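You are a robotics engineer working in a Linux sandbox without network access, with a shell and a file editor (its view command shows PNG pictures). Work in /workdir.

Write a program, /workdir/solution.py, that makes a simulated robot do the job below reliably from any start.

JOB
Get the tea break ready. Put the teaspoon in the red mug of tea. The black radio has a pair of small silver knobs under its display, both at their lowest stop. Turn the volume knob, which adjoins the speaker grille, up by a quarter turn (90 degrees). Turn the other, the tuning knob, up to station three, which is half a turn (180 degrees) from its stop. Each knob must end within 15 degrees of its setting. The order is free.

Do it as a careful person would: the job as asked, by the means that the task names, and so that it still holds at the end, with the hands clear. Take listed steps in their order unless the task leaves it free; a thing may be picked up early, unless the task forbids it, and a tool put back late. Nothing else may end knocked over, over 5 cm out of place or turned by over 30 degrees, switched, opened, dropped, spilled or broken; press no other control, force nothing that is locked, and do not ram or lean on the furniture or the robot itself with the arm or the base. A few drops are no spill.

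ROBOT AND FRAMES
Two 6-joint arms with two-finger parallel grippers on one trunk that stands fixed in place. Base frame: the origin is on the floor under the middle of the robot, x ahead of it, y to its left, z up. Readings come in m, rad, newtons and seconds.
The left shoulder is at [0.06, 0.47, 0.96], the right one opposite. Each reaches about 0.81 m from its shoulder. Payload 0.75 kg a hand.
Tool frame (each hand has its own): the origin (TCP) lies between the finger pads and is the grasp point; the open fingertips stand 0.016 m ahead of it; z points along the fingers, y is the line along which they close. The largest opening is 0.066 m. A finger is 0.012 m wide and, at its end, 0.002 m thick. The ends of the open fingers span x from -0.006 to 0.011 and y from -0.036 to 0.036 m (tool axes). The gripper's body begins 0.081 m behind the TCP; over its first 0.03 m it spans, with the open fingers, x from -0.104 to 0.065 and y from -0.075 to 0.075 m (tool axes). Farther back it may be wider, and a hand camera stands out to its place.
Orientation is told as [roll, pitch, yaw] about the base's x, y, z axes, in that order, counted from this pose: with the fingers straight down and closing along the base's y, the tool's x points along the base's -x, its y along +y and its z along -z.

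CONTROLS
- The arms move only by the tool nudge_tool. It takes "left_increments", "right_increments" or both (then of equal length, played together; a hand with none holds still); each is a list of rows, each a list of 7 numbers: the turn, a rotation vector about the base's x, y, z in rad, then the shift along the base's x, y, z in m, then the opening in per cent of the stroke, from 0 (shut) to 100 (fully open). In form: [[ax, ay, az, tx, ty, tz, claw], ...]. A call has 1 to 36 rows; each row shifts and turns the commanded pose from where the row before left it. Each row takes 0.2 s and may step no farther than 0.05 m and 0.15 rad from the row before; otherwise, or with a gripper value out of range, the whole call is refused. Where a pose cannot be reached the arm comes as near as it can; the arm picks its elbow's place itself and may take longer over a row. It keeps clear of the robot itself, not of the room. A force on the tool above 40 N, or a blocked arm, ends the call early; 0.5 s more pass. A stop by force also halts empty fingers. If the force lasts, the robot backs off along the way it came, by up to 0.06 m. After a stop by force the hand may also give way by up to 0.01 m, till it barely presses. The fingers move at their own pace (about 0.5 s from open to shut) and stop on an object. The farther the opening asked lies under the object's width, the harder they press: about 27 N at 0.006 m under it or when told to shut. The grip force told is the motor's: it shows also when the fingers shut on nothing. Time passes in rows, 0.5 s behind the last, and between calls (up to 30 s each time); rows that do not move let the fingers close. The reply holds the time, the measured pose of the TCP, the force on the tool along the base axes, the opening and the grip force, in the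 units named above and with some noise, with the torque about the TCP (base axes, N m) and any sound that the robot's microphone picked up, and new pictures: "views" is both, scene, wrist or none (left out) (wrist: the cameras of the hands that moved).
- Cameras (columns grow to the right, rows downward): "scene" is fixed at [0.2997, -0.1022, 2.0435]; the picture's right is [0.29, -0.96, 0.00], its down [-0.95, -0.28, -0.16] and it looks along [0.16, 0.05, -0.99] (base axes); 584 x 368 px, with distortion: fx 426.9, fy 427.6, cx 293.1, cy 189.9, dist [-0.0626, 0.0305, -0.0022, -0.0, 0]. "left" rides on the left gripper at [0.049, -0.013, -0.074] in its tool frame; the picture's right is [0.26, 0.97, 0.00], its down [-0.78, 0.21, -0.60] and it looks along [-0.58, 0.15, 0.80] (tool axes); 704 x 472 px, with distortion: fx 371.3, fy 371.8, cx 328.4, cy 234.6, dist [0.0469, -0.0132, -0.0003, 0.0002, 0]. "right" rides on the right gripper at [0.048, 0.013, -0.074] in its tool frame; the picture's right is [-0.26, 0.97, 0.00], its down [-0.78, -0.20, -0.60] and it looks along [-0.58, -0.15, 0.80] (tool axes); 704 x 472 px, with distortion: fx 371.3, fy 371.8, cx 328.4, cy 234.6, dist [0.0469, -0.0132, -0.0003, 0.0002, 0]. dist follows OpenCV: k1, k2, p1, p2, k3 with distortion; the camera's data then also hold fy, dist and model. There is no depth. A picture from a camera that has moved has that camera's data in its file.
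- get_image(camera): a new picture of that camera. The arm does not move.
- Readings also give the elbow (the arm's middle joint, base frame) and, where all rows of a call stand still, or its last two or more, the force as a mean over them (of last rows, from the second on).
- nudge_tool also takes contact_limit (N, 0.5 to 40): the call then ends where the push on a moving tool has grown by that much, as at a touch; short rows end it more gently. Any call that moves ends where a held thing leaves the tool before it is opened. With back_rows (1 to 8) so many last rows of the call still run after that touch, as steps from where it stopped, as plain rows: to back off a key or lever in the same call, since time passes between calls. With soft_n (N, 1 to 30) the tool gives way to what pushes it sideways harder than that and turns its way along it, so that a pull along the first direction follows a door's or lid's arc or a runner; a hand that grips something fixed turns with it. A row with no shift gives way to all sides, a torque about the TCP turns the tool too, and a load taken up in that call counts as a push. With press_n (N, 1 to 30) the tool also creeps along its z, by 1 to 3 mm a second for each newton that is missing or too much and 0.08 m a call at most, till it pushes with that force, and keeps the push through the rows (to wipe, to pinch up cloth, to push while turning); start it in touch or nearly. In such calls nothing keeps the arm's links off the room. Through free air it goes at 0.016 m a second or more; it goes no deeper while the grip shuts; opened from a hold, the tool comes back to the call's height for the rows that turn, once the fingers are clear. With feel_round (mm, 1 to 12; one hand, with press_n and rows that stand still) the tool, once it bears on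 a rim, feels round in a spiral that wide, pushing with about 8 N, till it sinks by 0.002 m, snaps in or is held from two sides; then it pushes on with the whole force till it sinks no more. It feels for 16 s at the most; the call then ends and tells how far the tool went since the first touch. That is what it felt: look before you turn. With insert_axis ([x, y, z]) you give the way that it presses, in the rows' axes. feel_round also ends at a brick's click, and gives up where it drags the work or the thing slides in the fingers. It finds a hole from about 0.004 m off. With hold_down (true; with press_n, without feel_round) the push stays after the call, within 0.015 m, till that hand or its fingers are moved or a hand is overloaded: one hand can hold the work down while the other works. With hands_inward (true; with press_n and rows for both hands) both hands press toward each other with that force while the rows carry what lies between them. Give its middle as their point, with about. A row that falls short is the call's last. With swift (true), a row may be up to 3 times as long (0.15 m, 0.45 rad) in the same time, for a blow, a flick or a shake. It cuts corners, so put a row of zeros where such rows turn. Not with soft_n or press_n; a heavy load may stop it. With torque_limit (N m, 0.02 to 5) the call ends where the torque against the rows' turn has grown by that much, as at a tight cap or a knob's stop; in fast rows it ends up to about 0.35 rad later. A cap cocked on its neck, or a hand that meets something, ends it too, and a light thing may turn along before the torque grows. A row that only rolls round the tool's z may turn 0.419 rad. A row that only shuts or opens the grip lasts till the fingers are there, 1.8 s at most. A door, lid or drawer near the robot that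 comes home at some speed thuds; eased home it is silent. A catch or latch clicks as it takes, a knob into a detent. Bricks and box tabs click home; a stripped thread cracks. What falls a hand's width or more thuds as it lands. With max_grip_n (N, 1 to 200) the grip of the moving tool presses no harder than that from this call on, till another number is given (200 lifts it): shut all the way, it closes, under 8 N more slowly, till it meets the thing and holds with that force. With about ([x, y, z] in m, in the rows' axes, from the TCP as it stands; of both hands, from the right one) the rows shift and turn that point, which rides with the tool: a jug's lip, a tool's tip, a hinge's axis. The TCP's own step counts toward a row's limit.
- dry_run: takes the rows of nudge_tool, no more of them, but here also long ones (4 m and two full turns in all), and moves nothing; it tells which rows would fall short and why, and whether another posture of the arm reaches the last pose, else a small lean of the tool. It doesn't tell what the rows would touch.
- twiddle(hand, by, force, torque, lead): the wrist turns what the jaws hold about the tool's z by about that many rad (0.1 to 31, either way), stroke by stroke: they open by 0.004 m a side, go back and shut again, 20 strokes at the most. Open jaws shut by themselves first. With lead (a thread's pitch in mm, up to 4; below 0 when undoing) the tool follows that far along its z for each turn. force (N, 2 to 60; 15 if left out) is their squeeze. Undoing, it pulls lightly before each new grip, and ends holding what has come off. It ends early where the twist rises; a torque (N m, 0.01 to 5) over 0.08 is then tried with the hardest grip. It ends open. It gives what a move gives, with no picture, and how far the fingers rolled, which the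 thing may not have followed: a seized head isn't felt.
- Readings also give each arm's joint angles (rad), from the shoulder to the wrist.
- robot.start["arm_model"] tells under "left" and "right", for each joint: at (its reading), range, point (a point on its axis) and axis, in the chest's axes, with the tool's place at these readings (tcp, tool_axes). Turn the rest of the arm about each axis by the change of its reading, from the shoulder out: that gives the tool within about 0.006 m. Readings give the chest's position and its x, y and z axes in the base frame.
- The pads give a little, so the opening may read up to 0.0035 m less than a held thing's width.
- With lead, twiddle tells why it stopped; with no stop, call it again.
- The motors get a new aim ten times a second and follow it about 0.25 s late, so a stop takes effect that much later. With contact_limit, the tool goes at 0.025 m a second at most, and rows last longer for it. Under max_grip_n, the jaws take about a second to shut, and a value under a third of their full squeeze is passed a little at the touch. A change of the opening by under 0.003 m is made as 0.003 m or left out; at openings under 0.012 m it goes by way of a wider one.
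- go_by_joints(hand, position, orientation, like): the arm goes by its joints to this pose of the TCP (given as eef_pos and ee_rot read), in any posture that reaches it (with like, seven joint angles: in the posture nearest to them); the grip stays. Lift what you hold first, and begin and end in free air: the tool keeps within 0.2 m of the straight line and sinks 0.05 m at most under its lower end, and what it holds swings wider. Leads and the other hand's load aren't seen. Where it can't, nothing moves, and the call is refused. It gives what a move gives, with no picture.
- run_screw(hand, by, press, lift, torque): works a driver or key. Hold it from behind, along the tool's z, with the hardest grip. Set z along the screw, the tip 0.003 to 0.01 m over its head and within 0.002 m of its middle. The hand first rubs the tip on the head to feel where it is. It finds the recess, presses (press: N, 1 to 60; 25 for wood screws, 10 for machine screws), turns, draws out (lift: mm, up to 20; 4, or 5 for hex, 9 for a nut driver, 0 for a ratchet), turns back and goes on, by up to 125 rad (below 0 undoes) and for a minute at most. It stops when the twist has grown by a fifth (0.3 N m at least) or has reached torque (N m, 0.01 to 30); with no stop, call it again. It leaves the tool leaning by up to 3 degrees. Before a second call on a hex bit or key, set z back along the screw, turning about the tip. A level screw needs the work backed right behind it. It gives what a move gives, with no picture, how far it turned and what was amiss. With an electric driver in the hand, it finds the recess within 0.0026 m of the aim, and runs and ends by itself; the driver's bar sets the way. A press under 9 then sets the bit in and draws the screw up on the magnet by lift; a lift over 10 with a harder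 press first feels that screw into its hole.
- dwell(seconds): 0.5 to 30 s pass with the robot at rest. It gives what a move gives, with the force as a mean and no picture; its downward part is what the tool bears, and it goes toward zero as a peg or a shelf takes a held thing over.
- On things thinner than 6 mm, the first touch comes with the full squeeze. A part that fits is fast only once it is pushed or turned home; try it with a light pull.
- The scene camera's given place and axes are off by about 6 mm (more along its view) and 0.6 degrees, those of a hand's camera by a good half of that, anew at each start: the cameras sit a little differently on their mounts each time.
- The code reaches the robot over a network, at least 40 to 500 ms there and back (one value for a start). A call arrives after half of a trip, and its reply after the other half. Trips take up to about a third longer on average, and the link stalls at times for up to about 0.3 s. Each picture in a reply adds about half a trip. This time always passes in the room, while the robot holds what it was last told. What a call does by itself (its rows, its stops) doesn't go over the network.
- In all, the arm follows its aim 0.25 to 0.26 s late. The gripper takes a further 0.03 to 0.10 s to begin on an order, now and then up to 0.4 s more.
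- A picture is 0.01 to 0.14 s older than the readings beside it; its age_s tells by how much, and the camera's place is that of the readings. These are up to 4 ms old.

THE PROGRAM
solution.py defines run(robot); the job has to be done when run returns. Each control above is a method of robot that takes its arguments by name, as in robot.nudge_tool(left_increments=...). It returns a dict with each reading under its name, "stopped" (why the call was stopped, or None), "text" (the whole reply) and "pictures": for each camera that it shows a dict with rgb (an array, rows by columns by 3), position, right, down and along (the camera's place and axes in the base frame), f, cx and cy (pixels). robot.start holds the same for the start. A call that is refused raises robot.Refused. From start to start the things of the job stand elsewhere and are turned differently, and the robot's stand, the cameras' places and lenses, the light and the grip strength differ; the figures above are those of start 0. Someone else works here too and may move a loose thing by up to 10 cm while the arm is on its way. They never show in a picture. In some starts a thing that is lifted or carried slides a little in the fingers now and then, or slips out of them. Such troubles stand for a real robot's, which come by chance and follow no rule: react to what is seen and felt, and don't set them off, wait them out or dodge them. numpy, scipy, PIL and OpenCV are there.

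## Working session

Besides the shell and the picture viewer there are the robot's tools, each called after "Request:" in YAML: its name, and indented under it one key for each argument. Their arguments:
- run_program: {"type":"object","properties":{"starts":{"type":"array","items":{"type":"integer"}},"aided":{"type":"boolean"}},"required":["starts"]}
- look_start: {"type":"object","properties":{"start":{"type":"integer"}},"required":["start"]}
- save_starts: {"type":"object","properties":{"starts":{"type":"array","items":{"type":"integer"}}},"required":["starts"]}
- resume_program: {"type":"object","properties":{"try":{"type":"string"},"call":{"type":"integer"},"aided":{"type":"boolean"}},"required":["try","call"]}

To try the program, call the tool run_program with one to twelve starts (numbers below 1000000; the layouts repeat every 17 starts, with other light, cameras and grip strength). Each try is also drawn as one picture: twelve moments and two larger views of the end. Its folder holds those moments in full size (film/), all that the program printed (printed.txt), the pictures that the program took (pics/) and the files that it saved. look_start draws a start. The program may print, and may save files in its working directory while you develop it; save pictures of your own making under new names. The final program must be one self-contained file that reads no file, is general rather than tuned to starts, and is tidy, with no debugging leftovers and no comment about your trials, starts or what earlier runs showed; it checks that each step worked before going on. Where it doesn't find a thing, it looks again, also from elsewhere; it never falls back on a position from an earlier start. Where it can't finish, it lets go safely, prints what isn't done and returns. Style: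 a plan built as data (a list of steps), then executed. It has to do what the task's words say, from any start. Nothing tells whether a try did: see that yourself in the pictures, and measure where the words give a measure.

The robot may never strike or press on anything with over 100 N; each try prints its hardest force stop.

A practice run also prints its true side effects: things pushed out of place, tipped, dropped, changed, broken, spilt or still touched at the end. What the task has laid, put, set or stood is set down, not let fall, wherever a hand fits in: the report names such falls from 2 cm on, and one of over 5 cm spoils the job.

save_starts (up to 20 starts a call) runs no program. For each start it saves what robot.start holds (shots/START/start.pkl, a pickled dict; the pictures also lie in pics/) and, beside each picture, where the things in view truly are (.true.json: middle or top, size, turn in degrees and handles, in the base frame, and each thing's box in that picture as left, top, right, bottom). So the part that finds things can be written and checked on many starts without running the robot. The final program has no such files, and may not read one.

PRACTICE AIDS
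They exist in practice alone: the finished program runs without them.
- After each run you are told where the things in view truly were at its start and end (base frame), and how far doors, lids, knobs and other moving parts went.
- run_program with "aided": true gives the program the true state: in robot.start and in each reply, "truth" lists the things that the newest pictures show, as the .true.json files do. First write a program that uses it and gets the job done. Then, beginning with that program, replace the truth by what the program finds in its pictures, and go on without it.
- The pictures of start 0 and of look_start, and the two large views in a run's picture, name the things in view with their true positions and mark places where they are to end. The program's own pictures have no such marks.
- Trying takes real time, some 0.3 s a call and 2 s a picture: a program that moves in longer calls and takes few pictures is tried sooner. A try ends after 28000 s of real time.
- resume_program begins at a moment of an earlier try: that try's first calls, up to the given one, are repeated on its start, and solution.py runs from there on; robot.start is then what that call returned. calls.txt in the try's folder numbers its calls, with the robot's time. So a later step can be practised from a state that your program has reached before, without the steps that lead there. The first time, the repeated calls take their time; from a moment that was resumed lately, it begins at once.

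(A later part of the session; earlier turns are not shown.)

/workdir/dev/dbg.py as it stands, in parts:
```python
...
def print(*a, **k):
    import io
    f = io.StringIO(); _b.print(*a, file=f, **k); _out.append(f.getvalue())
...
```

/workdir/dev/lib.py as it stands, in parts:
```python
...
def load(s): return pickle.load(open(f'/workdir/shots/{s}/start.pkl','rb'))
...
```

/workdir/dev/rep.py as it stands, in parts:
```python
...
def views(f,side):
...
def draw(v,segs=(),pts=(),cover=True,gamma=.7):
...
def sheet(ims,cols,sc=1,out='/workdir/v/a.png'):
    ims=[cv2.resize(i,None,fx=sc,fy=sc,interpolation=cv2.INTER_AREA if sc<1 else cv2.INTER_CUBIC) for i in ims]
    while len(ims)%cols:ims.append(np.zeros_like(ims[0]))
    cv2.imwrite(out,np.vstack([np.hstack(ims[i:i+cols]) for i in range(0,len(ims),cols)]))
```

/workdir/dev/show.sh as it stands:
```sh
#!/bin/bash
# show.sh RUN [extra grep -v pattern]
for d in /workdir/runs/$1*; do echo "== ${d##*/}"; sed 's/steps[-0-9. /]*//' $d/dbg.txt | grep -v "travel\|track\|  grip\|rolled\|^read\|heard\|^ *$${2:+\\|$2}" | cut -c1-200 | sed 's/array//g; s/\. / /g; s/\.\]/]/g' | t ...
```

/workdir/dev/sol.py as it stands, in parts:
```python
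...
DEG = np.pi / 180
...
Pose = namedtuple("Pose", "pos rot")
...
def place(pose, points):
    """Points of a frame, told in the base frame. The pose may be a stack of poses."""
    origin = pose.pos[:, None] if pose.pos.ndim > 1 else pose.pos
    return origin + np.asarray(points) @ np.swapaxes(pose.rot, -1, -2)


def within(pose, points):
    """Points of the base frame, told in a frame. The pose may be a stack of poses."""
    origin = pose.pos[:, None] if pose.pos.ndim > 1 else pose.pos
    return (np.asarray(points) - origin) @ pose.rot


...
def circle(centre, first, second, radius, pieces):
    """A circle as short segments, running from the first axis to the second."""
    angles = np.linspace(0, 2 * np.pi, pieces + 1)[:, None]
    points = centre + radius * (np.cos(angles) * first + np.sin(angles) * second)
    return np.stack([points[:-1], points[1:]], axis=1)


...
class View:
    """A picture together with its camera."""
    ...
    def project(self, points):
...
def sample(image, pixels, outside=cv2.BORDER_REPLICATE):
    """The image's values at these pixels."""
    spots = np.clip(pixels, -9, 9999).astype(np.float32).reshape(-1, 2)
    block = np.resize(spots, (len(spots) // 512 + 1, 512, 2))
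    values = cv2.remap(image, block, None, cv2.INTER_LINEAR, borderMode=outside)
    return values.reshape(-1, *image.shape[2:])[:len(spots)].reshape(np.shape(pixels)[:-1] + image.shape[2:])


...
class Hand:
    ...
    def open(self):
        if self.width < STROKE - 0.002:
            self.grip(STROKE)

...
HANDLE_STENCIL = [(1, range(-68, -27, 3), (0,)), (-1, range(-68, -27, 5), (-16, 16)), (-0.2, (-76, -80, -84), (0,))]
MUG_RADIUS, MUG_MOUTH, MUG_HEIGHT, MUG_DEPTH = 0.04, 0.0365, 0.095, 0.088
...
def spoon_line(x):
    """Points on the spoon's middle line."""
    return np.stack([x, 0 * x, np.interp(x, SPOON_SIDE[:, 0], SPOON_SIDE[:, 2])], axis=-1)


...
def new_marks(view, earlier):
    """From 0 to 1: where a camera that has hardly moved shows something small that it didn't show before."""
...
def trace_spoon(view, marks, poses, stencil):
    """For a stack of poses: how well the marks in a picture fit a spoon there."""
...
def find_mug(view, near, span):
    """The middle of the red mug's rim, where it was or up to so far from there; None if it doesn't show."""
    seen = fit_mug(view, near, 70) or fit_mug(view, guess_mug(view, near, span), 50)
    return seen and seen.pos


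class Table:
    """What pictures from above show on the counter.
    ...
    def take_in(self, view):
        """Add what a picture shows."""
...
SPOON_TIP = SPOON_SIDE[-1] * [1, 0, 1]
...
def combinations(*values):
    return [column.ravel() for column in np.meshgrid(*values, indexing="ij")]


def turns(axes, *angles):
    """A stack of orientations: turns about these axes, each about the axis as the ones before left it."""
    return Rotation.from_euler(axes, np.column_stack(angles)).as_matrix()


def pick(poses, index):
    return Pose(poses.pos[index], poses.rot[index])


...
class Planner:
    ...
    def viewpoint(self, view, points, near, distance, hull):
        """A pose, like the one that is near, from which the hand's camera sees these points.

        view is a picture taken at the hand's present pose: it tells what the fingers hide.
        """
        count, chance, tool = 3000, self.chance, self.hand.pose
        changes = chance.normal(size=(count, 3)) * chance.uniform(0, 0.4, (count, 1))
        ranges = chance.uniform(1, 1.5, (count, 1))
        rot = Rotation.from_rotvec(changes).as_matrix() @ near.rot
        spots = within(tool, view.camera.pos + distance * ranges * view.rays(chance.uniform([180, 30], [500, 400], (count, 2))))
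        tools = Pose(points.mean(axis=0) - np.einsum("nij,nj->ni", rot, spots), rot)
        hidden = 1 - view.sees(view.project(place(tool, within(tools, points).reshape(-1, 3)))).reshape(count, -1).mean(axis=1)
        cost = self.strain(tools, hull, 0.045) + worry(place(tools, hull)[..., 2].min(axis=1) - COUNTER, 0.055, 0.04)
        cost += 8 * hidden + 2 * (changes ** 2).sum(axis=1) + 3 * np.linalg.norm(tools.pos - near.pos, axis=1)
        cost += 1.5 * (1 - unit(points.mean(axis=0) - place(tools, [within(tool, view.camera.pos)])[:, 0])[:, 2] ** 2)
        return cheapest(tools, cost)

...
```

```bash
cd /workdir; dev/show.sh 024 | cut -c1-1300; cat dev/t_hang.py dev/t_watch.py dev/sv.py dev/watchcases.py
```

```text
== 024_start10
survey -inf None [0.456 0.028 1.005] 13 0 front 0.268
survey -inf None [0.456 0.028 1.005] 13 0 front 0.268
survey 0.54 (([0.48, 0.15, 0.91]), -174) [0.456 0.028 1.005] 25 0 front 0.268|plan left [inf, 3.35, inf, inf] relay 0.012 [8 8 180] | seen [-6 -2 2] [1 1] 121| near [-2 -1 -2] [0.99 0.82] 123| near [0 -0 0] [0.92 0.82] 125| touch True [0.1 -0.1 1.1]| hold 0.0041 134| truth [0.485, 0.155, 0.946] -170.0 17 [0.935, 0.958]| hold 0.0041 137| truth [0.378, 0.157, 0.949] 19.0 15 [0.938, 0.96]| 
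survey -inf None [0.456 0.028 1.005] 13 0 front 0.268
survey -inf None [0.456 0.028 1.005] 17 0 front 0.268
survey 0.71 (([0.378, 0.16 , 0.91 ]), 12) [0.456 0.028 1.005] 26 0 front 0.268|plan left [0.31, inf, inf] direct -0.028 [-0 -30 180] | watch [-9 -13 -9] [1 1] 164| mug [-11 1 5] [0.89 1 ] 169| seen [2 2 2] [0.96 1 ] 172| near [-1 -6 -1] [0.84 0.69] 174| near [1 -1 -3] [0.9 0.57] 176| touch True [0.4 -0.7 4.9]| hold 0.0067 183| truth [0.379, 0.157, 0.948] 18.0 18 [0.936, 0.959]| [call 184] stopped in row 7 (left hand): the held thing left the tool; the commanded pose is now the measured one []
  ! the left arm was stopped on its way| watch [-0 0 -0] [1 1] 193| in mug 0.22
survey -inf None [0.456 0.028 1.005] 13 0 front 0.268
survey 0.66 (([0.328, 0.154, 0.91 ]), 54) [0.456 0.028 1.005] 16 0 front 0.268|plan left [2.59, 3.49, inf, inf] direct -0.028 [-20 -5 180] | watch [-9 -8 4] [1 1] 203| mug [-13 -5 3] [1 1] 208| seen [4 -18 1] [0.75 1 ] 211| near [-6 -1 3] [0.75 0.55] 213| near [-1 0 1] [0.82 0.5 ] 215| touch True [-0.4 0.1 -1.8]| hold 0.0015 229| truth [0.341, 0.149, 0.956] 45.0 110 [0.938, 0.973]| hold 0.0015 231| truth [0.442, 0.008, 1.099] 69.0 102 [1.028, 1.17]
  ! forced fault over the mug| hold 0.0015 235| truth [0.338, 0.238, 0.959] 113.0 108 [0.943, 0.976]| 
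survey 0.83 (([0.35 , 0.242, 0.91 ]), 138) [0.456 0.028 1.005] 13 0 front 0.268|plan left [1.33, 3.71, inf, inf] direct -0.028 [-10 -10 180] | watch [-10 -14 -9] [1 1] 253| mug [-8 0 5] [1 1] 258| seen [9 10 1] [0.83 1 ] 261| near [-4 -1 5] [0.88 0.54] 263| near [-0 1 3] [0.95 0.51] 265| touch True [0.2 0.5 -5.5]| hold 0.0015 280| truth [0.334, 0.238, 0.956] 128.0 97 [0.937, 0.976]| hold 0.0015 282| truth [0.451, 0.02, 1.104] 119.0 97 [1.033, 1.176]| watch [0 1 -1] [1 1] 286| hanging 0.75 -3 6 6 tip [-12 6 38]| in [1 -0 1] [2.9 -2.2 5 ] 1.22| truth [0.452, 0.024, 0.99] 108.0 99 [0.919, 1.062]| watch [-1 -3 2] [0.93 1 ] 296| in mug 0.87|The tea break is ready.|
== 024_start13
survey -inf None [0.404 -0.064 1.005] 13 0 front 0.272
survey 0.23 (([0.648, 0.368, 0.91 ]), 12) [0.404 -0.064 1.005] 16 0 front 0.272
survey 0.55 (([0.376, 0.092, 0.91 ]), 0) [0.404 -0.064 1.005] 28 0 front 0.272|plan left [0.46, 0.87] direct -0.028 [-5 -25 180] | watch [-18 -6 0] [0.97 1 ] 121| mug [-15 13 -2] [0.96 1 ] 126| seen [4 8 -1] [0.86 0.82] 129| near None [0 0.36] 131
  ! the spoon doesn't show under the hand
survey -inf None [0.404 -0.064 1.005] 13 0 front 0.272
survey 0.25 (([0.648, 0.372, 0.91 ]), 6) [0.404 -0.064 1.005] 16 0 front 0.272
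survey 0.47 (([0.364, 0.142, 0.91 ]), 0) [0.404 -0.064 1.005] 19 0 front 0.272
survey 0.47 (([0.364, 0.142, 0.91 ]), 0) [0.404 -0.064 1.005] 25 0 front 0.272|plan left [1.77, 3.64, inf, inf] direct -0.028 [-0 -35 0] | watch [-21 -3 2] [0.94 1 ] 153| mug [-12 11 3] [0.97 1 ] 158| seen [14 7 -2] [0.66 1 ] 161| near [-1 -1 0] [0.81 0.83] 163| near [0 0 0] [0.75 0.87] 165| touch True [-0.9 -0.1 1 ]| hold 0.007 173| truth [0.376, 0.142, 0.94] 1.0 12 [0.919, 0.961]| hold 0.0068 175| truth [0.389, -0.074, 1.113] -88.0 129 [1.054, 1.172]
  ! forced fault over the mug| hold 0.0067 179| truth [0.545, 0.008, 0.936] -45.0 21 [0.904, 0.968]| 
survey 0.65 (([0.566, 0 , 0.91 ]), -42) [0.404 -0.064 1.005] 16 0 front 0.272|plan left [1.34, 4.22, inf, inf] direct -0.028 [-10 -35 -0] | watch [-17 -4 0] [1 1] 200| mug [-12 16 -0] [0.93 1 ] 206| seen [-25 -5 0] [0.9 0.97] 209| near [0 1 -1] [0.88 0.83] 211| near [1 1 -1] [0.87 0.9 ] 213| touch True [1.2 1 1.3]| hold 0.0014 228| truth [0.549, 0.013, 0.95] -34.0 82 [0.93, 0.97]| hold 0.0014 231| truth [0.387, -0.06, 1.113] -173.0 99 [1.042, 1.184]| watch [-1 -1 0] [0.93 1 ] 235| hanging 0.88 0 -9 -6 tip [-7 7 32]| in [-0 -0 1] [1.3 -2.5 5.8] 0.62| truth [0.383, -0.062, 0.998] -149.0 100 [0.928, 1.069]| watch [0 1 -0] [0.93 1 ] 245| in mug 0.93|The tea break is ready.|
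== 024_start8
survey -inf None [0.336 -0.022 1.005] 16 3 front 0.268
survey -inf None [0.336 -0.022 1.005] 17 0 front 0.268
survey 0.33 (([0.556, -0.074, 0.91 ]), -24) [0.336 -0.022 1.005] 23 0 front 0.268
survey 0.33 (([0.556, -0.074, 0.91 ]), -24) [0.336 -0.022 1.005] 35 0 front 0.268
  ! no hand can get at the spoon
survey -inf None [0.336 -0.022 1.005] 16 3 front 0.268
survey -inf None [0.336 -0.022 1.005] 19 0 front 0.268
survey 0.49 (([0.5 , 0.15, 0.91]), 0) [0.336 -0.022 1.005] 28 0 front 0.268
survey 0.49 (([0.5 , 0.15, 0.91]), 0) [0.336 -0.022 1.005] 37 0 front 0.268|plan left [1.44, 3.21, inf, inf] direct -0.028 [20 -15 180] | watch [-16 -18 -5] [1 1] 153| mug [-8 2 0] [0.89 1 ] 158| seen [5 -12 1] [0.81 0.95] 161| near [4 -0 3] [1 0.54] 163| near [0 -0 1] [0.97 0.52] 165| touch True [0.6 0.3 -2.3]| hold 0.0015 179| truth [0.505, 0.129, 0.949] -14.0 68 [0.929, 0.968]| hold 0.0015 182| truth [0.338, -0.017, 1.113] 128.0 95 [1.042, 1.184]
  ! forced fault over the mug| hold 0.0015 186| truth [0.424, 0.021, 0.954] -116.0 66 [0.937, 0.971]| 
survey 0.47 (([0.43 , 0.022, 0.91 ]), -114) [0.334 -0.022 1.005] 13 3 front 0.268
survey 0.47 (([0.43 , 0.022, 0.91 ]), -114) [0.334 -0.022 1.005] 22 0 front 0.268
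survey 0.47 (([0.43 , 0.022, 0.91 ]), -114) [0.334 -0.022 1.005] 25 0 front 0.268
survey 0.47 (([0.43 , 0.022, 0.91 ]), -114) [0.334 -0.022 1.005] 37 0 front 0.268|plan left [1.43, 4.0, inf, inf] direct -0.028 [-0 -20 0] | watch [-16 -15 1] [1 1] 221| mug [-4 -1 1] [0.94 1 ] 226| seen [-9 -11 0] [0.71 1 ] 229| near [2 1 -0] [0.68 0.95] 231| near [2 1 -2] [0.84 0.96] 233| touch True [0.2 0.7 -0 ]| [call 241] stopped in row 8 (left hand): the held thing left the tool; the commanded pose is now the measured one []
  ! the left arm was stopped on its way| watch [-0 0 -1] [1 1] 250| in mug 0.52|The tea break is ready.|
== 024_start9
survey -inf None [0.426 0.096 1.005] 17 0 front 0.308
survey 0.57 (([0.522, 0.162, 0.91 ]), 168) [0.426 0.096 1.005] 23 0 front 0.308|plan left [inf, 3.63, inf, inf] relay -0.025 [8 8 0] | seen [-5 -14 1] [0.87 1 ] 117| near [2 0 -1] [0.76 0.96] 119| near [0 -0 -0] [0.77 0.96] 121| touch True [-0.3 0.8 2.5]| hold 0.0065 137| truth [0.527, 0.178, 0.949] 167.0 1 [0.94, 0.958]| hold 0.0065 140| truth [0.401, 0.218, 0.954] -30.0 3 [0.945, 0.962]| 
survey -inf None [0.426 0.096 1.005] 17 0 front 0.308
survey 0.69 (([0.402, 0.206, 0.91 ]), -30) [0.426 0.096 1.005] 20 0 front 0.308|plan left [0.35, inf, inf] direct -0.028 [5 -30 180] | watch [-2 -8 2] [1 1] 165| mug [-7 -7 1] [0.94 1 ] 170| seen [-4 9 0] [0.97 1 ] 173| near [-3 -1 -2] [0.96 0.67] 175| near [-1 -0 -1] [0.9 0.6] 177| touch True [0.3 0.3 4.7]| hold 0.0065 185| truth [0.402, 0.219, 0.949] -33.0 9 [0.939, 0.958]| hold 0.0065 188| truth [0.433, 0.087, 1.1] 136.0 84 [1.029, 1.171]
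  ! forced fault over the mug| hold 0.0065 192| truth [0.567, 0.092, 0.942] -78.0 11 [0.932, 0.953]| 
survey 0.44 (([0.566, 0.088, 0.91 ]), -78) [0.426 0.096 1.005] 17 0 front 0.308
survey 0.44 (([0.566, 0.088, 0.91 ]), -78) [0.426 0.096 1.005] 26 0 front 0.308
survey 0.44 (([0.566, 0.088, 0.91 ]), -78) [0.426 0.096 1.005] 41 0 front 0.308
survey 0.44 (([0.566, 0.088, 0.91 ]), -78) [0.426 0.096 1.005] 47 0 front 0.308
  ! no hand can get at the spoon
survey 0.29 (([0.566, 0.09 , 0.91 ]), -78) [0.426 0.096 1.005] 17 0 front 0.308
survey 0.29 (([0.566, 0.09 , 0.91 ]), -78) [0.426 0.096 1.005] 23 0 front 0.308
survey 0.37 (([0.568, 0.072, 0.91 ]), -78) [0.426 0.096 1.005] 39 0 front 0.308
survey 0.37 (([0.568, 0.072, 0.91 ]), -78) [0.426 0.096 1.005] 45 0 front 0.308|plan left [2.61, 9.29, inf, inf] direct -0.028 [10 -15 0] daring| watch [-2 -8 2] [1 1] 237| mug [-5 -2 3] [1 1] 242| seen [-14 4 2] [0.74 1 ] 245| near [-1 1 -0] [0.73 0.87] 247| near [-0 -1 0] [0.74 0.92] 249| touch True [-1 1.1 7.4]| hold 0.0014 260| truth [0.566, 0.091, 0.956] -88.0 77 [0.936, 0.977]| hold 0.0014 262| truth [0.447, 0.094, 1.116] 144.0 95 [1.046, 1.187]| watch [-0 -0 0] [1 1] 266| hanging 0.70 3 -3 -9 tip [-8 2 42]| in [0 0 -3] [-1.9 1.5 4 ] 1.03| truth [0.438, 0.095, 1.001] 142.0 95 [0.93, 1.072]| watch [1 1 -1] [0.96 1 ] 276| in mug 0.83|The tea break is ready.|
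from watchcases import *
from sol import *
import sol
ims=[]
for c in cases(sys.argv[1]):
    v,e,p=c['v'],c['e'],c['pose']
    m=new_marks(v,e)
    if place(p,SPOON_TIP)[2]<.97: continue
    hinge=p.rot[:,1]
    aside, rise, swing = combinations(*[np.arange(-0.036, 0.037, 0.003)] * 2, np.arange(-45, 46, 3) * DEG)
    rot = Rotation.from_rotvec(swing[:, None] * hinge).as_matrix() @ p.rot
    shifts = aside[:, None] * unit(np.cross(hinge, Z)) + rise[:, None] * Z
    poses = Pose(place(p, HANDLE_GRIP * X) + shifts - HANDLE_GRIP * rot[..., 0], rot)
    sc=trace_spoon(v,m,poses,BOWL_STENCIL);b=sc.argmax();tips=place(poses,SPOON_TIP[None])[:,0]
    far=np.linalg.norm(v.project(tips)-v.project(tips[b]),axis=1)>35
    print(c['run'][9:],c['i'],'%.2f rival %.2f'%(sc[b],sc[far].max()),((tips[b]-place(p,SPOON_TIP))*1000).round(),end=' | ')
    line=place(pick(poses,b),spoon_line(np.linspace(-.02,.07,10)))
    u=v.project(tips[b]).astype(int);x0=np.clip(u[0]-60,0,580);y0=np.clip(u[1]-50,0,300)
    A=draw(v,[np.stack([line,line],1)],cover=False)[y0:y0+170,x0:x0+120];B=np.repeat((m*255).astype(np.uint8)[...,None],3,2)[y0:y0+170,x0:x0+120]
    ims.append(np.vstack([A,B]))
sheet(ims,13,1)
from rep import *
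import sys,glob
ims=[]
for a in sys.argv[1:]:
    f=glob.glob(f'../runs/{a}/log.pkl')[0];L=pickle.load(open(f,'rb'))
    notes=[(i,n) for i,(_,_,r) in enumerate(L) for n in r.get('notes',[]) if n[0]=='trace']
    V={s:{v.i:v for v in views(f,s)} for s in {n[1] for i,n in notes}}
    for i,(_,side,p) in notes:
        v=V[side][i];same=[k for k in V[side] if k<i]
        k=i-1
        while k>0 and not any(s in L[k][1] for s in (side+'_increments',)) :k-=1
        e=V[side][min(j for j in same if j>k)]
        m=sol.new_marks(v,e);line=sol.place(sol.Pose(*p),sol.spoon_line(np.linspace(-.07,.07,15)))
        A=draw(v,[np.stack([line,line],1)],cover=False)[20:360,230:470];B=np.repeat((m*255).astype(np.uint8)[...,None],3,2)[20:360,230:470]
        ims.append(np.vstack([A,B]))
sheet(ims,min(len(ims),7),.85)
from rep import *
import sys,glob
f=glob.glob(f'../runs/{sys.argv[1]}*/log.pkl')[0];side=sys.argv[2];a,b=int(sys.argv[3]),int(sys.argv[4]);cols=int(sys.argv[5]) if len(sys.argv)>5 else 3
V=[v for v in views(f,side) if a<=v.i<=b]
sheet([draw(v,cover=False) for v in V],cols,2/cols)
# collect watcher picture pairs from all runs -> list of dicts
from rep import *
import glob,sys
def cases(pat):
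  for f in sorted(glob.glob(f'../runs/{pat}/log.pkl')):
    L=pickle.load(open(f,'rb'))
    notes=[(i,n) for i,(_,_,r) in enumerate(L) for n in r.get('notes',[]) if n[0]=='trace']
    V={s:{v.i:v for v in views(f,s)} for s in {n[1] for i,n in notes}}
    for i,(_,side,p) in notes:
        v=V[side][i];same=[k for k in V[side] if k<i]
        k=i-1
        while k>0 and not any(s in L[k][1] for s in (side+'_increments',)) :k-=1
        j=min(j for j in same if j>k)
        yield dict(run=f.split('/')[2],i=i,v=v,e=V[side][j],pose=sol.Pose(*p),age=L[j][2]['pictures'][side].get('age_s'),dt=L[j][2].get('time',0)-L[k][2]['time'])
if __name__=='__main__':
  for c in cases(sys.argv[1]):
    v,e=c['v'],c['e']
    sh=cv2.phaseCorrelate(e.grey*e.clear,v.grey*v.clear)[0]
    print(c['run'],c['i'],e.i,(sol.within(e.camera,v.camera.pos)*1000),sol.turn_between(e.camera.rot,v.camera.rot)@e.camera.rot*1000,np.round(sh,1),c['age'])
```

```bash
cd /workdir/dev; cat rep.py | head -50; cat > watchcases.py <<'E'
# collect watcher picture pairs from all runs -> list of dicts
from rep import *
import glob,sys
def cases(pat):
  for f in sorted(glob.glob(f'../runs/{pat}/log.pkl')):
    L=pickle.load(open(f,'rb'))
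    notes=[(i,n) for i,(_,_,r) in enumerate(L) for n in r.get('notes',[]) if n[0]=='trace']
    V={s:{v.i:v for v in views(f,s)} for s in {n[1] for i,n in notes}}
    for i,(_,side,p) in notes:
        v=V[side][i]
        near=[k for k in sorted(V[side]) if k<i and np.linalg.norm(V[side][k].camera.pos-v.camera.pos)<.006]
        # the earliest of the unbroken series of pictures from this place
        far=[k for k in V[side] if k<i and k not in near]
        sc=[k for k in range(i) if 'scene' in L[k][2].get('pictures',{})]
        j=min(k for k in near if k>max(sc))
        yield dict(run=f.split('/')[2],i=i,v=v,e=V[side][j],pose=sol.Pose(*p),L=L,side=side)
if __name__=='__main__':
  for c in cases(sys.argv[1]):
    v,e=c['v'],c['e']
    sh=cv2.phaseCorrelate(e.grey*e.clear,v.grey*v.clear)[0]
    print(c['run'],c['i'],e.i,(sol.within(e.camera,v.camera.pos)*1000).round(1),np.round(sh,1))
E
cat > t_in.py <<'E'
from watchcases import *
from sol import *
ims=[]
for c in cases(sys.argv[1]):
    v,e,p=c['v'],c['e'],c['pose']
    if place(p,SPOON_TIP)[2]>.97: continue
    m=new_marks(v,e);line=place(p,spoon_line(np.linspace(-.07,.07,15)))
    print(c['run'],c['i'],end=' | ')
    s=np.s_[20:400,200:500]
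    ims.append(np.vstack([draw(e,cover=False)[s],draw(v,[np.stack([line,line],1)],cover=False)[s],np.repeat((m*255).astype(np.uint8)[...,None],3,2)[s]]))
sheet(ims,len(ims),.8)
E
python3 watchcases.py '02[34]*' | tr '\n' '|'; python3 t_in.py '024*'
```

```text
import sol,pickle,numpy as np,cv2
np.set_printoptions(precision=1,suppress=True,linewidth=200)
def views(f,side):
    L=pickle.load(open(f,'rb'))
    class R: start=L[0][2]
    h=sol.Hand(R,side);out=[]
    for i,(n,kw,r) in enumerate(L):
        if side+'_eef_pos' in r:h.read(r)
        if side in r.get('pictures',{}):
            v=h.look(r);v.i=i;v.pose=h.pose;v.joints=h.joints;v.width=h.width;v.truth={t['name']:t for t in r.get('truth',[])};out.append(v)
    return out
def draw(v,segs=(),pts=(),cover=True,gamma=.7):
    im=(255*(v.rgb[...,::-1]/255)**gamma).astype(np.uint8).copy()
    if cover:
        c,_=cv2.findContours((v.clear<.5).astype(np.uint8),cv2.RETR_LIST,cv2.CHAIN_APPROX_SIMPLE);cv2.drawContours(im,c,-1,(255,128,0),1)
    for S in segs:
        for u in v.project(S).mean(1):
            if abs(u).max()<3000:cv2.circle(im,tuple((u*16).astype(int)),12,(0,255,0),-1,cv2.LINE_AA,4)
    for u in pts:cv2.circle(im,tuple(np.array(u).astype(int)),4,(0,0,255),1)
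    cv2.putText(im,str(getattr(v,'i','')),(3,18),0,.7,(0,255,255),2)
    return im
def sheet(ims,cols,sc=1,out='/workdir/v/a.png'):
    ims=[cv2.resize(i,None,fx=sc,fy=sc,interpolation=cv2.INTER_AREA if sc<1 else cv2.INTER_CUBIC) for i in ims]
    while len(ims)%cols:ims.append(np.zeros_like(ims[0]))
    cv2.imwrite(out,np.vstack([np.hstack(ims[i:i+cols]) for i in range(0,len(ims),cols)]))
023_start114 123 96 [-0.9  2.6 -2.2] [ 1.7 -2.6]|023_start114 133 96 [-1.   3.9 -3.5] [ 0.6 -0.6]|023_start115 31 6 [-2.6 -0.4 -1.1] [-1.1 -1.3]|023_start115 41 6 [-3.  -1.  -1.5] [ 1.6 -1.5]|023_start116 78 50 [ 1.5 -1.7  0.4] [ 0.6 -0.4]|023_start116 81 50 [ 1.4 -1.5  0.4] [ 0.8 -1.1]|023_start116 91 50 [ 1.5 -0.6  0.5] [ 0.3 -2.5]|023_start117 31 6 [-0.4 -0.1 -1.8] [-0.3 -1. ]|023_start117 41 6 [-0.2  1.3 -2.5] [-0.2  0.9]|023_start118 33 6 [-1.7 -0.7 -1.9] [-0.7  0.7]|023_start118 43 6 [-1.6 -0.7 -2.4] [-1.6  0. ]|023_start119 80 49 [0.2 0.9 1.4] [-0.9 -1.6]|023_start119 83 49 [0.2 1.  1.3] [-0.7 -1.7]|023_start119 86 49 [0.4 1.2 1.2] [-0.4 -2.2]|023_start119 96 49 [0.5 1.9 0.9] [-8.3 12.3]|024_start10 192 163 [-0.8 -0.2  0. ] [-1.4 -1.7]|024_start10 192 | Traceback (most recent call last):
  File "/workdir/dev/watchcases.py", line 18, in <module>
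    for c in cases(sys.argv[1]):
             ~~~~~^^^^^^^^^^^^^
  File "/workdir/dev/watchcases.py", line 15, in cases
    j=min(k for k in near if k>max(sc))
ValueError: min() iterable argument is empty
Traceback (most recent call last):
  File "/workdir/dev/t_in.py", line 4, in <module>
    for c in cases(sys.argv[1]):
             ~~~~~^^^^^^^^^^^^^
  File "/workdir/dev/watchcases.py", line 15, in cases
    j=min(k for k in near if k>max(sc))
ValueError: min() iterable argument is empty
```

View /workdir/v/a.png

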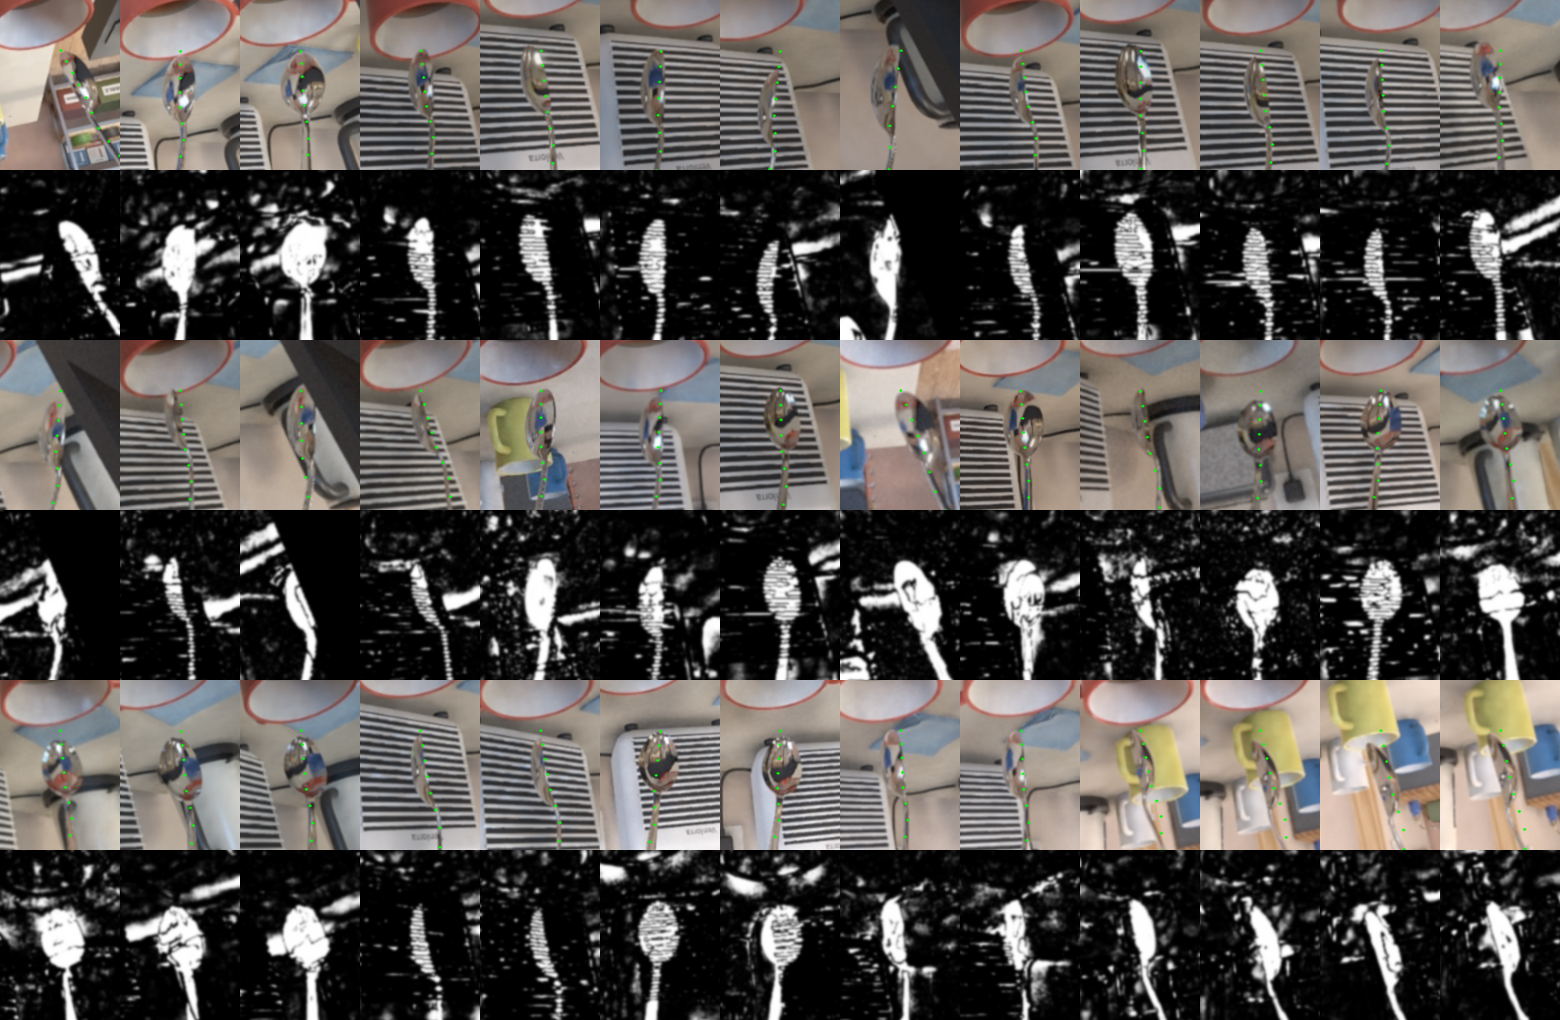

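```bash
cd /workdir/dev; sed -i 's/<.006\]/<.025]/' watchcases.py; python3 watchcases.py '024*' | tr '\n' '|'; python3 t_in.py '024*'
```

```text
024_start10 192 163 [-0.8 -0.2  0. ] [-1.4 -1.7]|024_start10 285 252 [-4.5 -3.7  1.6] [0.8 1.9]|024_start10 295 252 [-4.1 -3.1  0.6] [0.6 1.7]|024_start13 234 199 [-1.1 -0.3 -3. ] [ 0.2 -1.5]|024_start13 244 199 [-1.1  0.6 -3.9] [-0.4 -1.3]|024_start8 249 220 [-2.9 -3.2 -2.3] [-0.4  2.2]|024_start9 265 236 [-4.   0.9 -0.1] [ 0.5 -0.7]|024_start9 275 236 [-4.1  1.7 -0.6] [-0.4  2. ]|024_start10 192 | 024_start10 295 | 024_start13 244 | 024_start8 249 | 024_start9 275 | 
```

View /workdir/v/a.png

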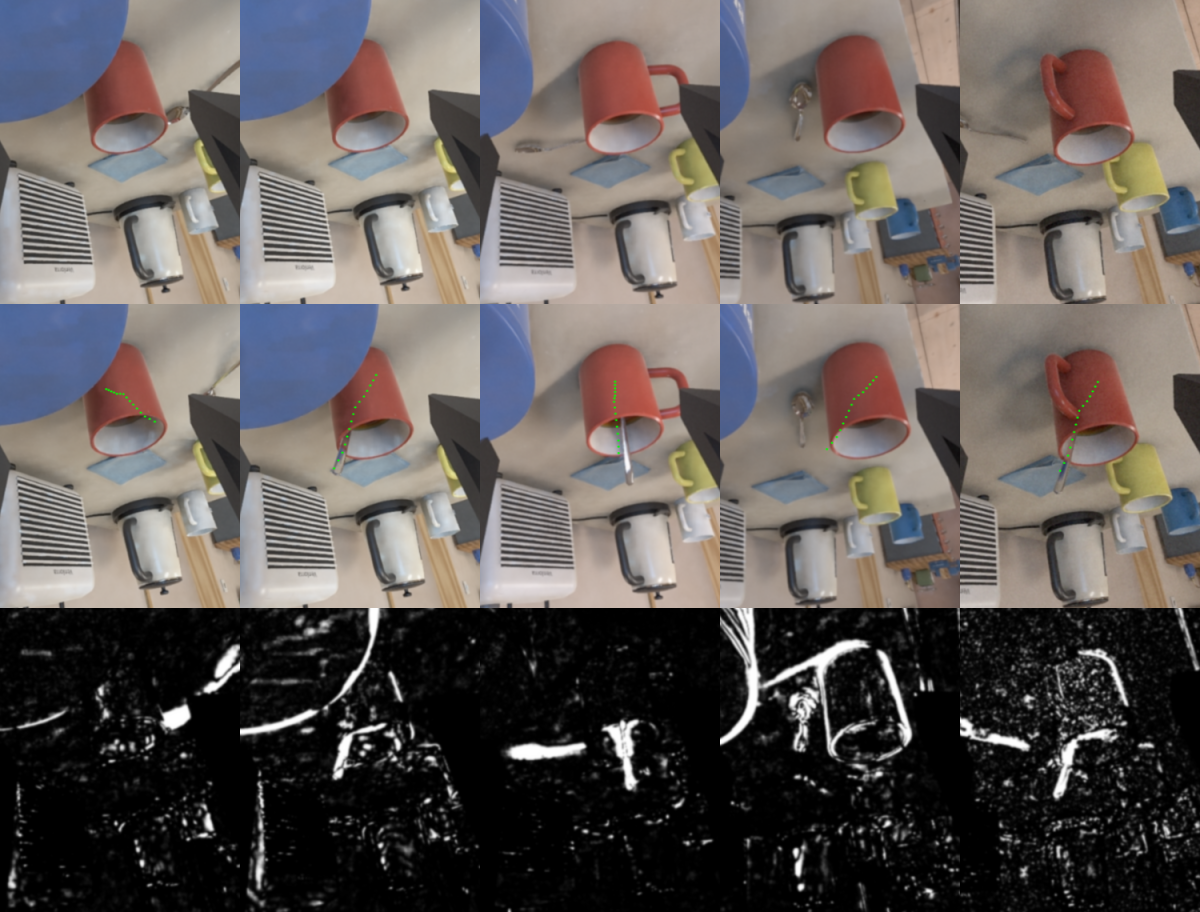

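```bash
cd /workdir/dev; cat > t_j.py <<'E'
from watchcases import *
seen=set()
for c in cases('02[34]*'):
    v,e=c['v'],c['e']
    if (c['run'],e.i) in seen: continue
    seen.add((c['run'],e.i))
    print(c['run'],c['i'],((v.joints-e.joints)*1000).round(1),(sol.within(e.camera,v.camera.pos)*1000).round(1))
E
python3 t_j.py
```

```text
023_start114 123 [-3.1 -4.4 -6.4 -0.1  7.8  2.8] [-0.9  2.6 -2.2]
023_start115 31 [ -6.  -10.1   9.2   0.5  -1.5  -3. ] [-2.6 -0.4 -1.1]
023_start116 78 [  2.8  -6.4  13.   -0.8 -10.3   3. ] [ 1.5 -1.7  0.4]
023_start117 31 [-1.9 -6.6  8.2 -1.6 -4.8 -1.6] [-0.4 -0.1 -1.8]
023_start118 33 [-9.2 -8.4  8.1  5.8 -6.9 -7.3] [-1.7 -0.7 -1.9]
023_start119 80 [-1.   5.5 -6.7  2.7 -0.7 -3.7] [0.2 0.9 1.4]
024_start10 192 [-5.  -1.4  3.3 10.1 -4.9 -9.6] [-0.8 -0.2  0. ]
024_start10 285 [-10.3   3.2  11.8   6.6 -10.6 -14.1] [-4.5 -3.7  1.6]
024_start13 234 [-7.6 -9.9  5.9  4.9  1.8 -9.3] [-1.1 -0.3 -3. ]
024_start8 249 [-10.5  -8.1  13.8  -4.4 -10.4 -11.9] [-2.9 -3.2 -2.3]
024_start9 265 [-11.4   2.8  -3.8   7.7   0.  -10.4] [-4.   0.9 -0.1]
```

```bash
cd /workdir/dev; cat > t_reg.py <<'E'
from watchcases import *
from sol import *
import time
def marks(view, earlier, how):
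    rows, columns = np.indices(view.grey.shape)
    if how=='old': flow=np.clip(cv2.calcOpticalFlowFarneback(view.grey, earlier.grey, None, 0.5, 2, 45, 3, 5, 1.1, 0),-5,5)
    if how=='wide': flow=np.clip(cv2.calcOpticalFlowFarneback(view.grey, earlier.grey, None, 0.5, 3, 45, 4, 5, 1.1, 0),-16,16)
    if how=='geo':
        pix=np.dstack([columns,rows]).astype(float)
        rays=view.rays(pix[::8,::8]); 
        depth=np.linalg.norm(view.rim-view.camera.pos)
        base=(earlier.project(view.camera.pos+rays*depth*1.3)-pix[::8,::8]).astype(np.float32)
        base=cv2.resize(base,view.grey.shape[::-1])
        warped=sample(earlier.grey,pix+base)
        flow=base+np.clip(cv2.calcOpticalFlowFarneback(view.grey, warped, None, 0.5, 2, 45, 3, 5, 1.1, 0),-7,7)
    now, before = np.log(view.rgb + 20), np.log(sample(earlier.rgb, np.dstack([columns, rows]) + flow) + 20)
    light = (cv2.medianBlur(np.clip(128 + 80 * (now - before), 0, 255).astype(np.uint8), 41) - 128.0) / 80
    leeway = 0.3 * cv2.morphologyEx(before, cv2.MORPH_GRADIENT, np.ones((3, 3)))
    off = np.maximum(np.abs(now - before - light) - leeway, 0).mean(axis=2)
    return cv2.GaussianBlur((np.tanh((off / 0.06) ** 2) * view.clear).astype(np.float32), (0, 0), 1.2)
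def inmug(v,m,rim):
    azimuth, lean, off = combinations(np.arange(0, 360, 4) * DEG, np.arange(0, 41, 4) * DEG, [0.024, 0.03, 0.036])
    rot = turns("ZY", azimuth, np.pi / 2 + lean)
    rests = rim + off[:, None] * (turns("Z", azimuth) @ X)
    poses = Pose(rests - np.einsum("nij,nj->ni", rot, spoon_line(0.07 - MUG_DEPTH / np.cos(lean))), rot)
    sc=trace_spoon(v, m, poses, HANDLE_STENCIL);return sc.max(),pick(poses,sc.argmax())
if __name__=='__main__':
  ims=[]
  for c in cases('02[34]*'):
    v,e,p=c['v'],c['e'],c['pose']
    if place(p,SPOON_TIP)[2]>.97: continue
    v.rim=find_mug(v,place(p,SPOON_TIP)*[1,1,0]+1.005*Z,.1)
    col=[draw(v,cover=False)[80:300,260:450]];print(c['run'],c['i'],end=' ')
    for how in ('old','wide','geo'):
        m=marks(v,e,how);s,q=inmug(v,m,v.rim);print('%.2f'%s,end=' ')
        im=np.repeat((m*255).astype(np.uint8)[...,None],3,2).copy()
        for u in v.project(place(q,spoon_line(np.linspace(-.068,-.028,5)))):cv2.circle(im,tuple(u.astype(int)),2,(0,0,255),-1)
        col.append(im[80:300,260:450])
    print();ims.append(np.vstack(col))
  sheet(ims,len(ims),.8)
E
python3 t_reg.py
```

```text
023_start114 133 0.69 0.89 0.89 
023_start115 41 0.83 0.83 0.83 
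023_start116 91 0.76 0.76 0.76 
023_start117 41 0.56 0.56 0.55 
023_start118 43 0.79 0.79 0.79 
023_start119 96 0.73 0.73 0.72 
024_start10 192 0.22 0.21 0.22 
024_start10 295 0.87 0.87 0.87 
024_start13 244 0.93 0.93 0.92 
024_start8 249 0.52 0.45 0.46 
024_start9 275 0.83 0.81 0.80 
```

View /workdir/v/a.png

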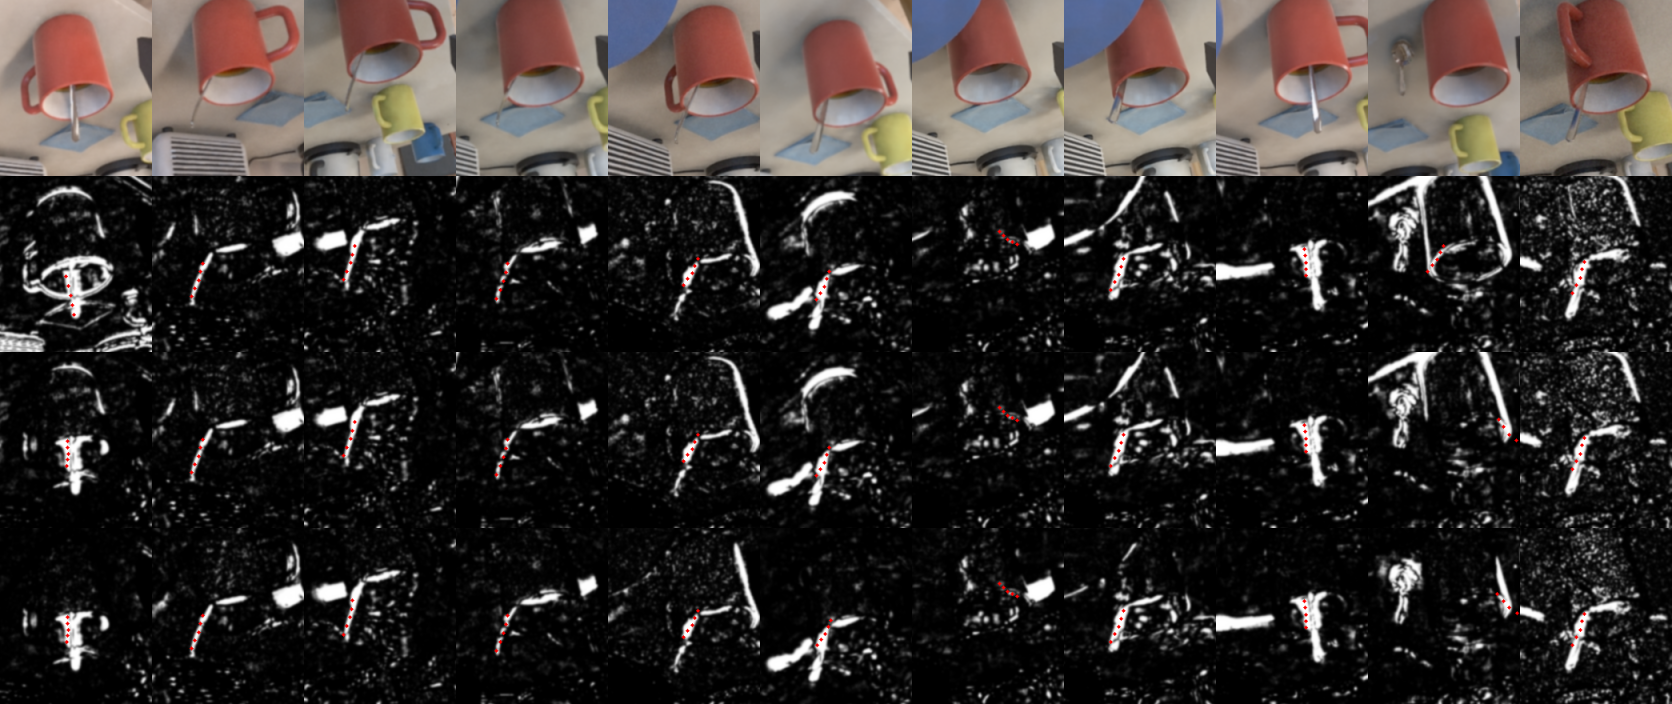

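```bash
cd /workdir/dev; cat > t_who.py <<'E'
import sys,glob,pickle,numpy as np
f=glob.glob(f'../runs/{sys.argv[1]}*/log.pkl')[0];L=pickle.load(open(f,'rb'))
last={}
for i,(n,kw,r) in enumerate(L):
    for t in r.get('truth',[]):
        if t['name'] in sys.argv[2:]:
            c=(tuple(t['centre']),t.get('yaw'))
            if last.get(t['name'],(0,))[0]!=c: print(i,'prev',last.get(t['name'],(0,0))[1],n,t['name'],c)
            last[t['name']]=(c,i)
E
python3 t_who.py 024_start13 'yellow mug' teaspoon | head -30; grep -n "travel" ../runs/024_start13/dbg.txt | head -30
```

```text
0 prev 0 start teaspoon ((0.383, 0.089, 0.917), 6.0)
0 prev 0 start yellow mug ((0.406, 0.202, 0.958), -70.0)
129 prev 128 nudge_tool teaspoon ((0.376, 0.14, 0.917), 2.0)
130 prev 129 get_image teaspoon ((0.376, 0.139, 0.917), 2.0)
131 prev 130 nudge_tool teaspoon ((0.376, 0.14, 0.917), 2.0)
171 prev 170 nudge_tool teaspoon ((0.376, 0.141, 0.917), 1.0)
172 prev 171 nudge_tool teaspoon ((0.376, 0.142, 0.94), 1.0)
174 prev 173 nudge_tool teaspoon ((0.389, -0.074, 1.113), -88.0)
174 prev 173 nudge_tool yellow mug ((0.407, 0.203, 0.958), -70.0)
176 prev 175 nudge_tool teaspoon ((0.389, -0.074, 1.113), -87.0)
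177 prev 176 go_by_joints teaspoon ((0.39, -0.074, 1.112), -87.0)
178 prev 177 nudge_tool teaspoon ((0.545, 0.008, 0.936), -45.0)
180 prev 179 nudge_tool teaspoon ((0.546, 0.009, 0.927), -45.0)
181 prev 180 nudge_tool teaspoon ((0.547, 0.009, 0.925), -45.0)
182 prev 181 nudge_tool teaspoon ((0.546, 0.009, 0.923), -44.0)
183 prev 182 nudge_tool teaspoon ((0.547, 0.009, 0.922), -44.0)
184 prev 183 nudge_tool teaspoon ((0.546, 0.009, 0.92), -44.0)
185 prev 184 nudge_tool teaspoon ((0.546, 0.009, 0.918), -44.0)
186 prev 185 nudge_tool teaspoon ((0.546, 0.009, 0.917), -44.0)
187 prev 186 nudge_tool teaspoon ((0.547, 0.008, 0.917), -44.0)
189 prev 188 nudge_tool teaspoon ((0.548, 0.007, 0.917), -44.0)
226 prev 225 nudge_tool teaspoon ((0.551, 0.012, 0.922), -34.0)
227 prev 226 nudge_tool teaspoon ((0.549, 0.013, 0.949), -34.0)
228 prev 227 get_image teaspoon ((0.549, 0.013, 0.95), -34.0)
229 prev 228 nudge_tool teaspoon ((0.381, -0.048, 1.156), -154.0)
230 prev 229 nudge_tool teaspoon ((0.387, -0.06, 1.113), -173.0)
232 prev 231 nudge_tool teaspoon ((0.387, -0.06, 1.112), -173.0)
235 prev 234 nudge_tool teaspoon ((0.388, -0.063, 1.097), -150.0)
236 prev 235 nudge_tool teaspoon ((0.383, -0.062, 0.998), -149.0)
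239 prev 238 nudge_tool teaspoon ((0.385, -0.059, 0.985), -145.0)
35:   travel l [0. 0. 0.] off [ 5. -2. -7.] elbow 1.47 112
37:   travel l [0. 0. 0.] off [  4.  -3. -13.] elbow 1.01 116
40:   travel r [0. 0. 0.] off [ 4.  2. -3.] elbow 1.82 119
42:   travel l [0. 0. 0.] off [  2.   2. -17.] elbow 1.36 125
44:   travel l [0. 0. 0.] off [ 0. -2. -2.] elbow 1.21 128
46:   travel l [0.001 0.08  0.   ] off [ 2. -0.  5.] elbow 1.67 130
50:   travel l [0. 0. 0.] off [ 4. -2. -8.] elbow 1.58 140
52:   travel l [0. 0. 0.] off [  3.  -1. -11.] elbow 1.22 144
54:   travel r [0. 0. 0.] off [  4.   2. -10.] elbow 0.94 148
57:   travel r [0. 0. 0.] off [ -1.   1. -13.] elbow 1.18 151
59:   travel l [0. 0. 0.] off [  3.  -4. -23.] elbow 1.00 157
61:   travel l [0.001 0.08  0.08 ] off [-1. -0.  3.] elbow 1.65 160
63:   travel l [0. 0. 0.] off [-0. -2. -1.] elbow 1.89 162
69:   travel l [0.011 0.45  0.08 ] off [-1.  0. -5.] elbow 1.06 175
73:   travel l [0.001 0.08  0.08 ] off [ 1. -1.  0.] elbow 1.08 179
79:   travel r [0. 0. 0.] off [ 3.  0. -8.] elbow 1.80 198
81:   travel l [0. 0. 0.] off [  3.  -2. -21.] elbow 1.12 205
83:   travel l [0.   0.   0.08] off [-0.  0. -0.] elbow 1.00 208
85:   travel l [0.002 0.    0.08 ] off [1. 1. 2.] elbow 1.11 210
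91:   travel l [0.003 0.08  0.08 ] off [1. 1. 4.] elbow 0.93 231
```

```bash
cd /workdir/dev; cat > t_posts.py <<'E'
from rep import *
from sol import *
import sys,glob
np.set_printoptions(precision=3)
f=glob.glob(f'../runs/{sys.argv[1]}*/log.pkl')[0];L=pickle.load(open(f,'rb'));a,b=int(sys.argv[2]),int(sys.argv[3])
V=[v for s in ('left','right') for v in views(f,s) if a<=v.i<=b and L[v.i][0]=='get_image']
sc=[i for i in range(a,b+1) if 'scene' in L[i][2].get('pictures',{})][0]
s=View(L[sc][2]['pictures']['scene']);s.i=sc;T=Table(s);ims=[]
for v in [s]+sorted(V,key=lambda v:v.i)[1::2]:
    n=len(T.posts);T.take_in(v);print(v.i,[p[:3].round(3).tolist() for p in T.posts[n:] if p[2]>.02])
    im=draw(v,[circle(np.array([p[0],p[1],p[3]]),X,Y,p[2],24) for p in T.posts[n:]],cover=False);ims.append(cv2.resize(im,(704,472)))
sheet(ims,2,1)
E
python3 - <<'E'
import pickle
L=pickle.load(open('../runs/024_start9/log.pkl','rb'))
print([(i,list(r['pictures'])) for i,(n,k,r) in enumerate(L) if n=='get_image' and i>190][:12])
E
python3 t_posts.py 024_start9 195 220
```

```text
[(192, ['left']), (207, ['scene']), (209, ['left']), (211, ['left']), (213, ['left']), (215, ['left']), (217, ['right']), (219, ['right']), (221, ['scene']), (222, ['left']), (224, ['left']), (226, ['left'])]
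207 [[0.506, -0.146, 0.103], [0.706, 0.526, 0.103], [0.426, 0.096, 0.04], [0.74, 0.122, 0.04], [0.452, 0.318, 0.04], [0.454, 0.598, 0.04], [0.6, 0.606, 0.04]]
211 [[0.868, 0.174, 0.04], [0.616, 0.46, 0.04], [0.404, 0.504, 0.04]]
215 [[0.638, 0.102, 0.04], [0.638, 0.184, 0.04], [0.496, 0.214, 0.04], [0.82, 0.216, 0.04], [0.398, 0.252, 0.04]]
219 [[0.838, -0.25, 0.04], [0.37, -0.14, 0.04]]
```

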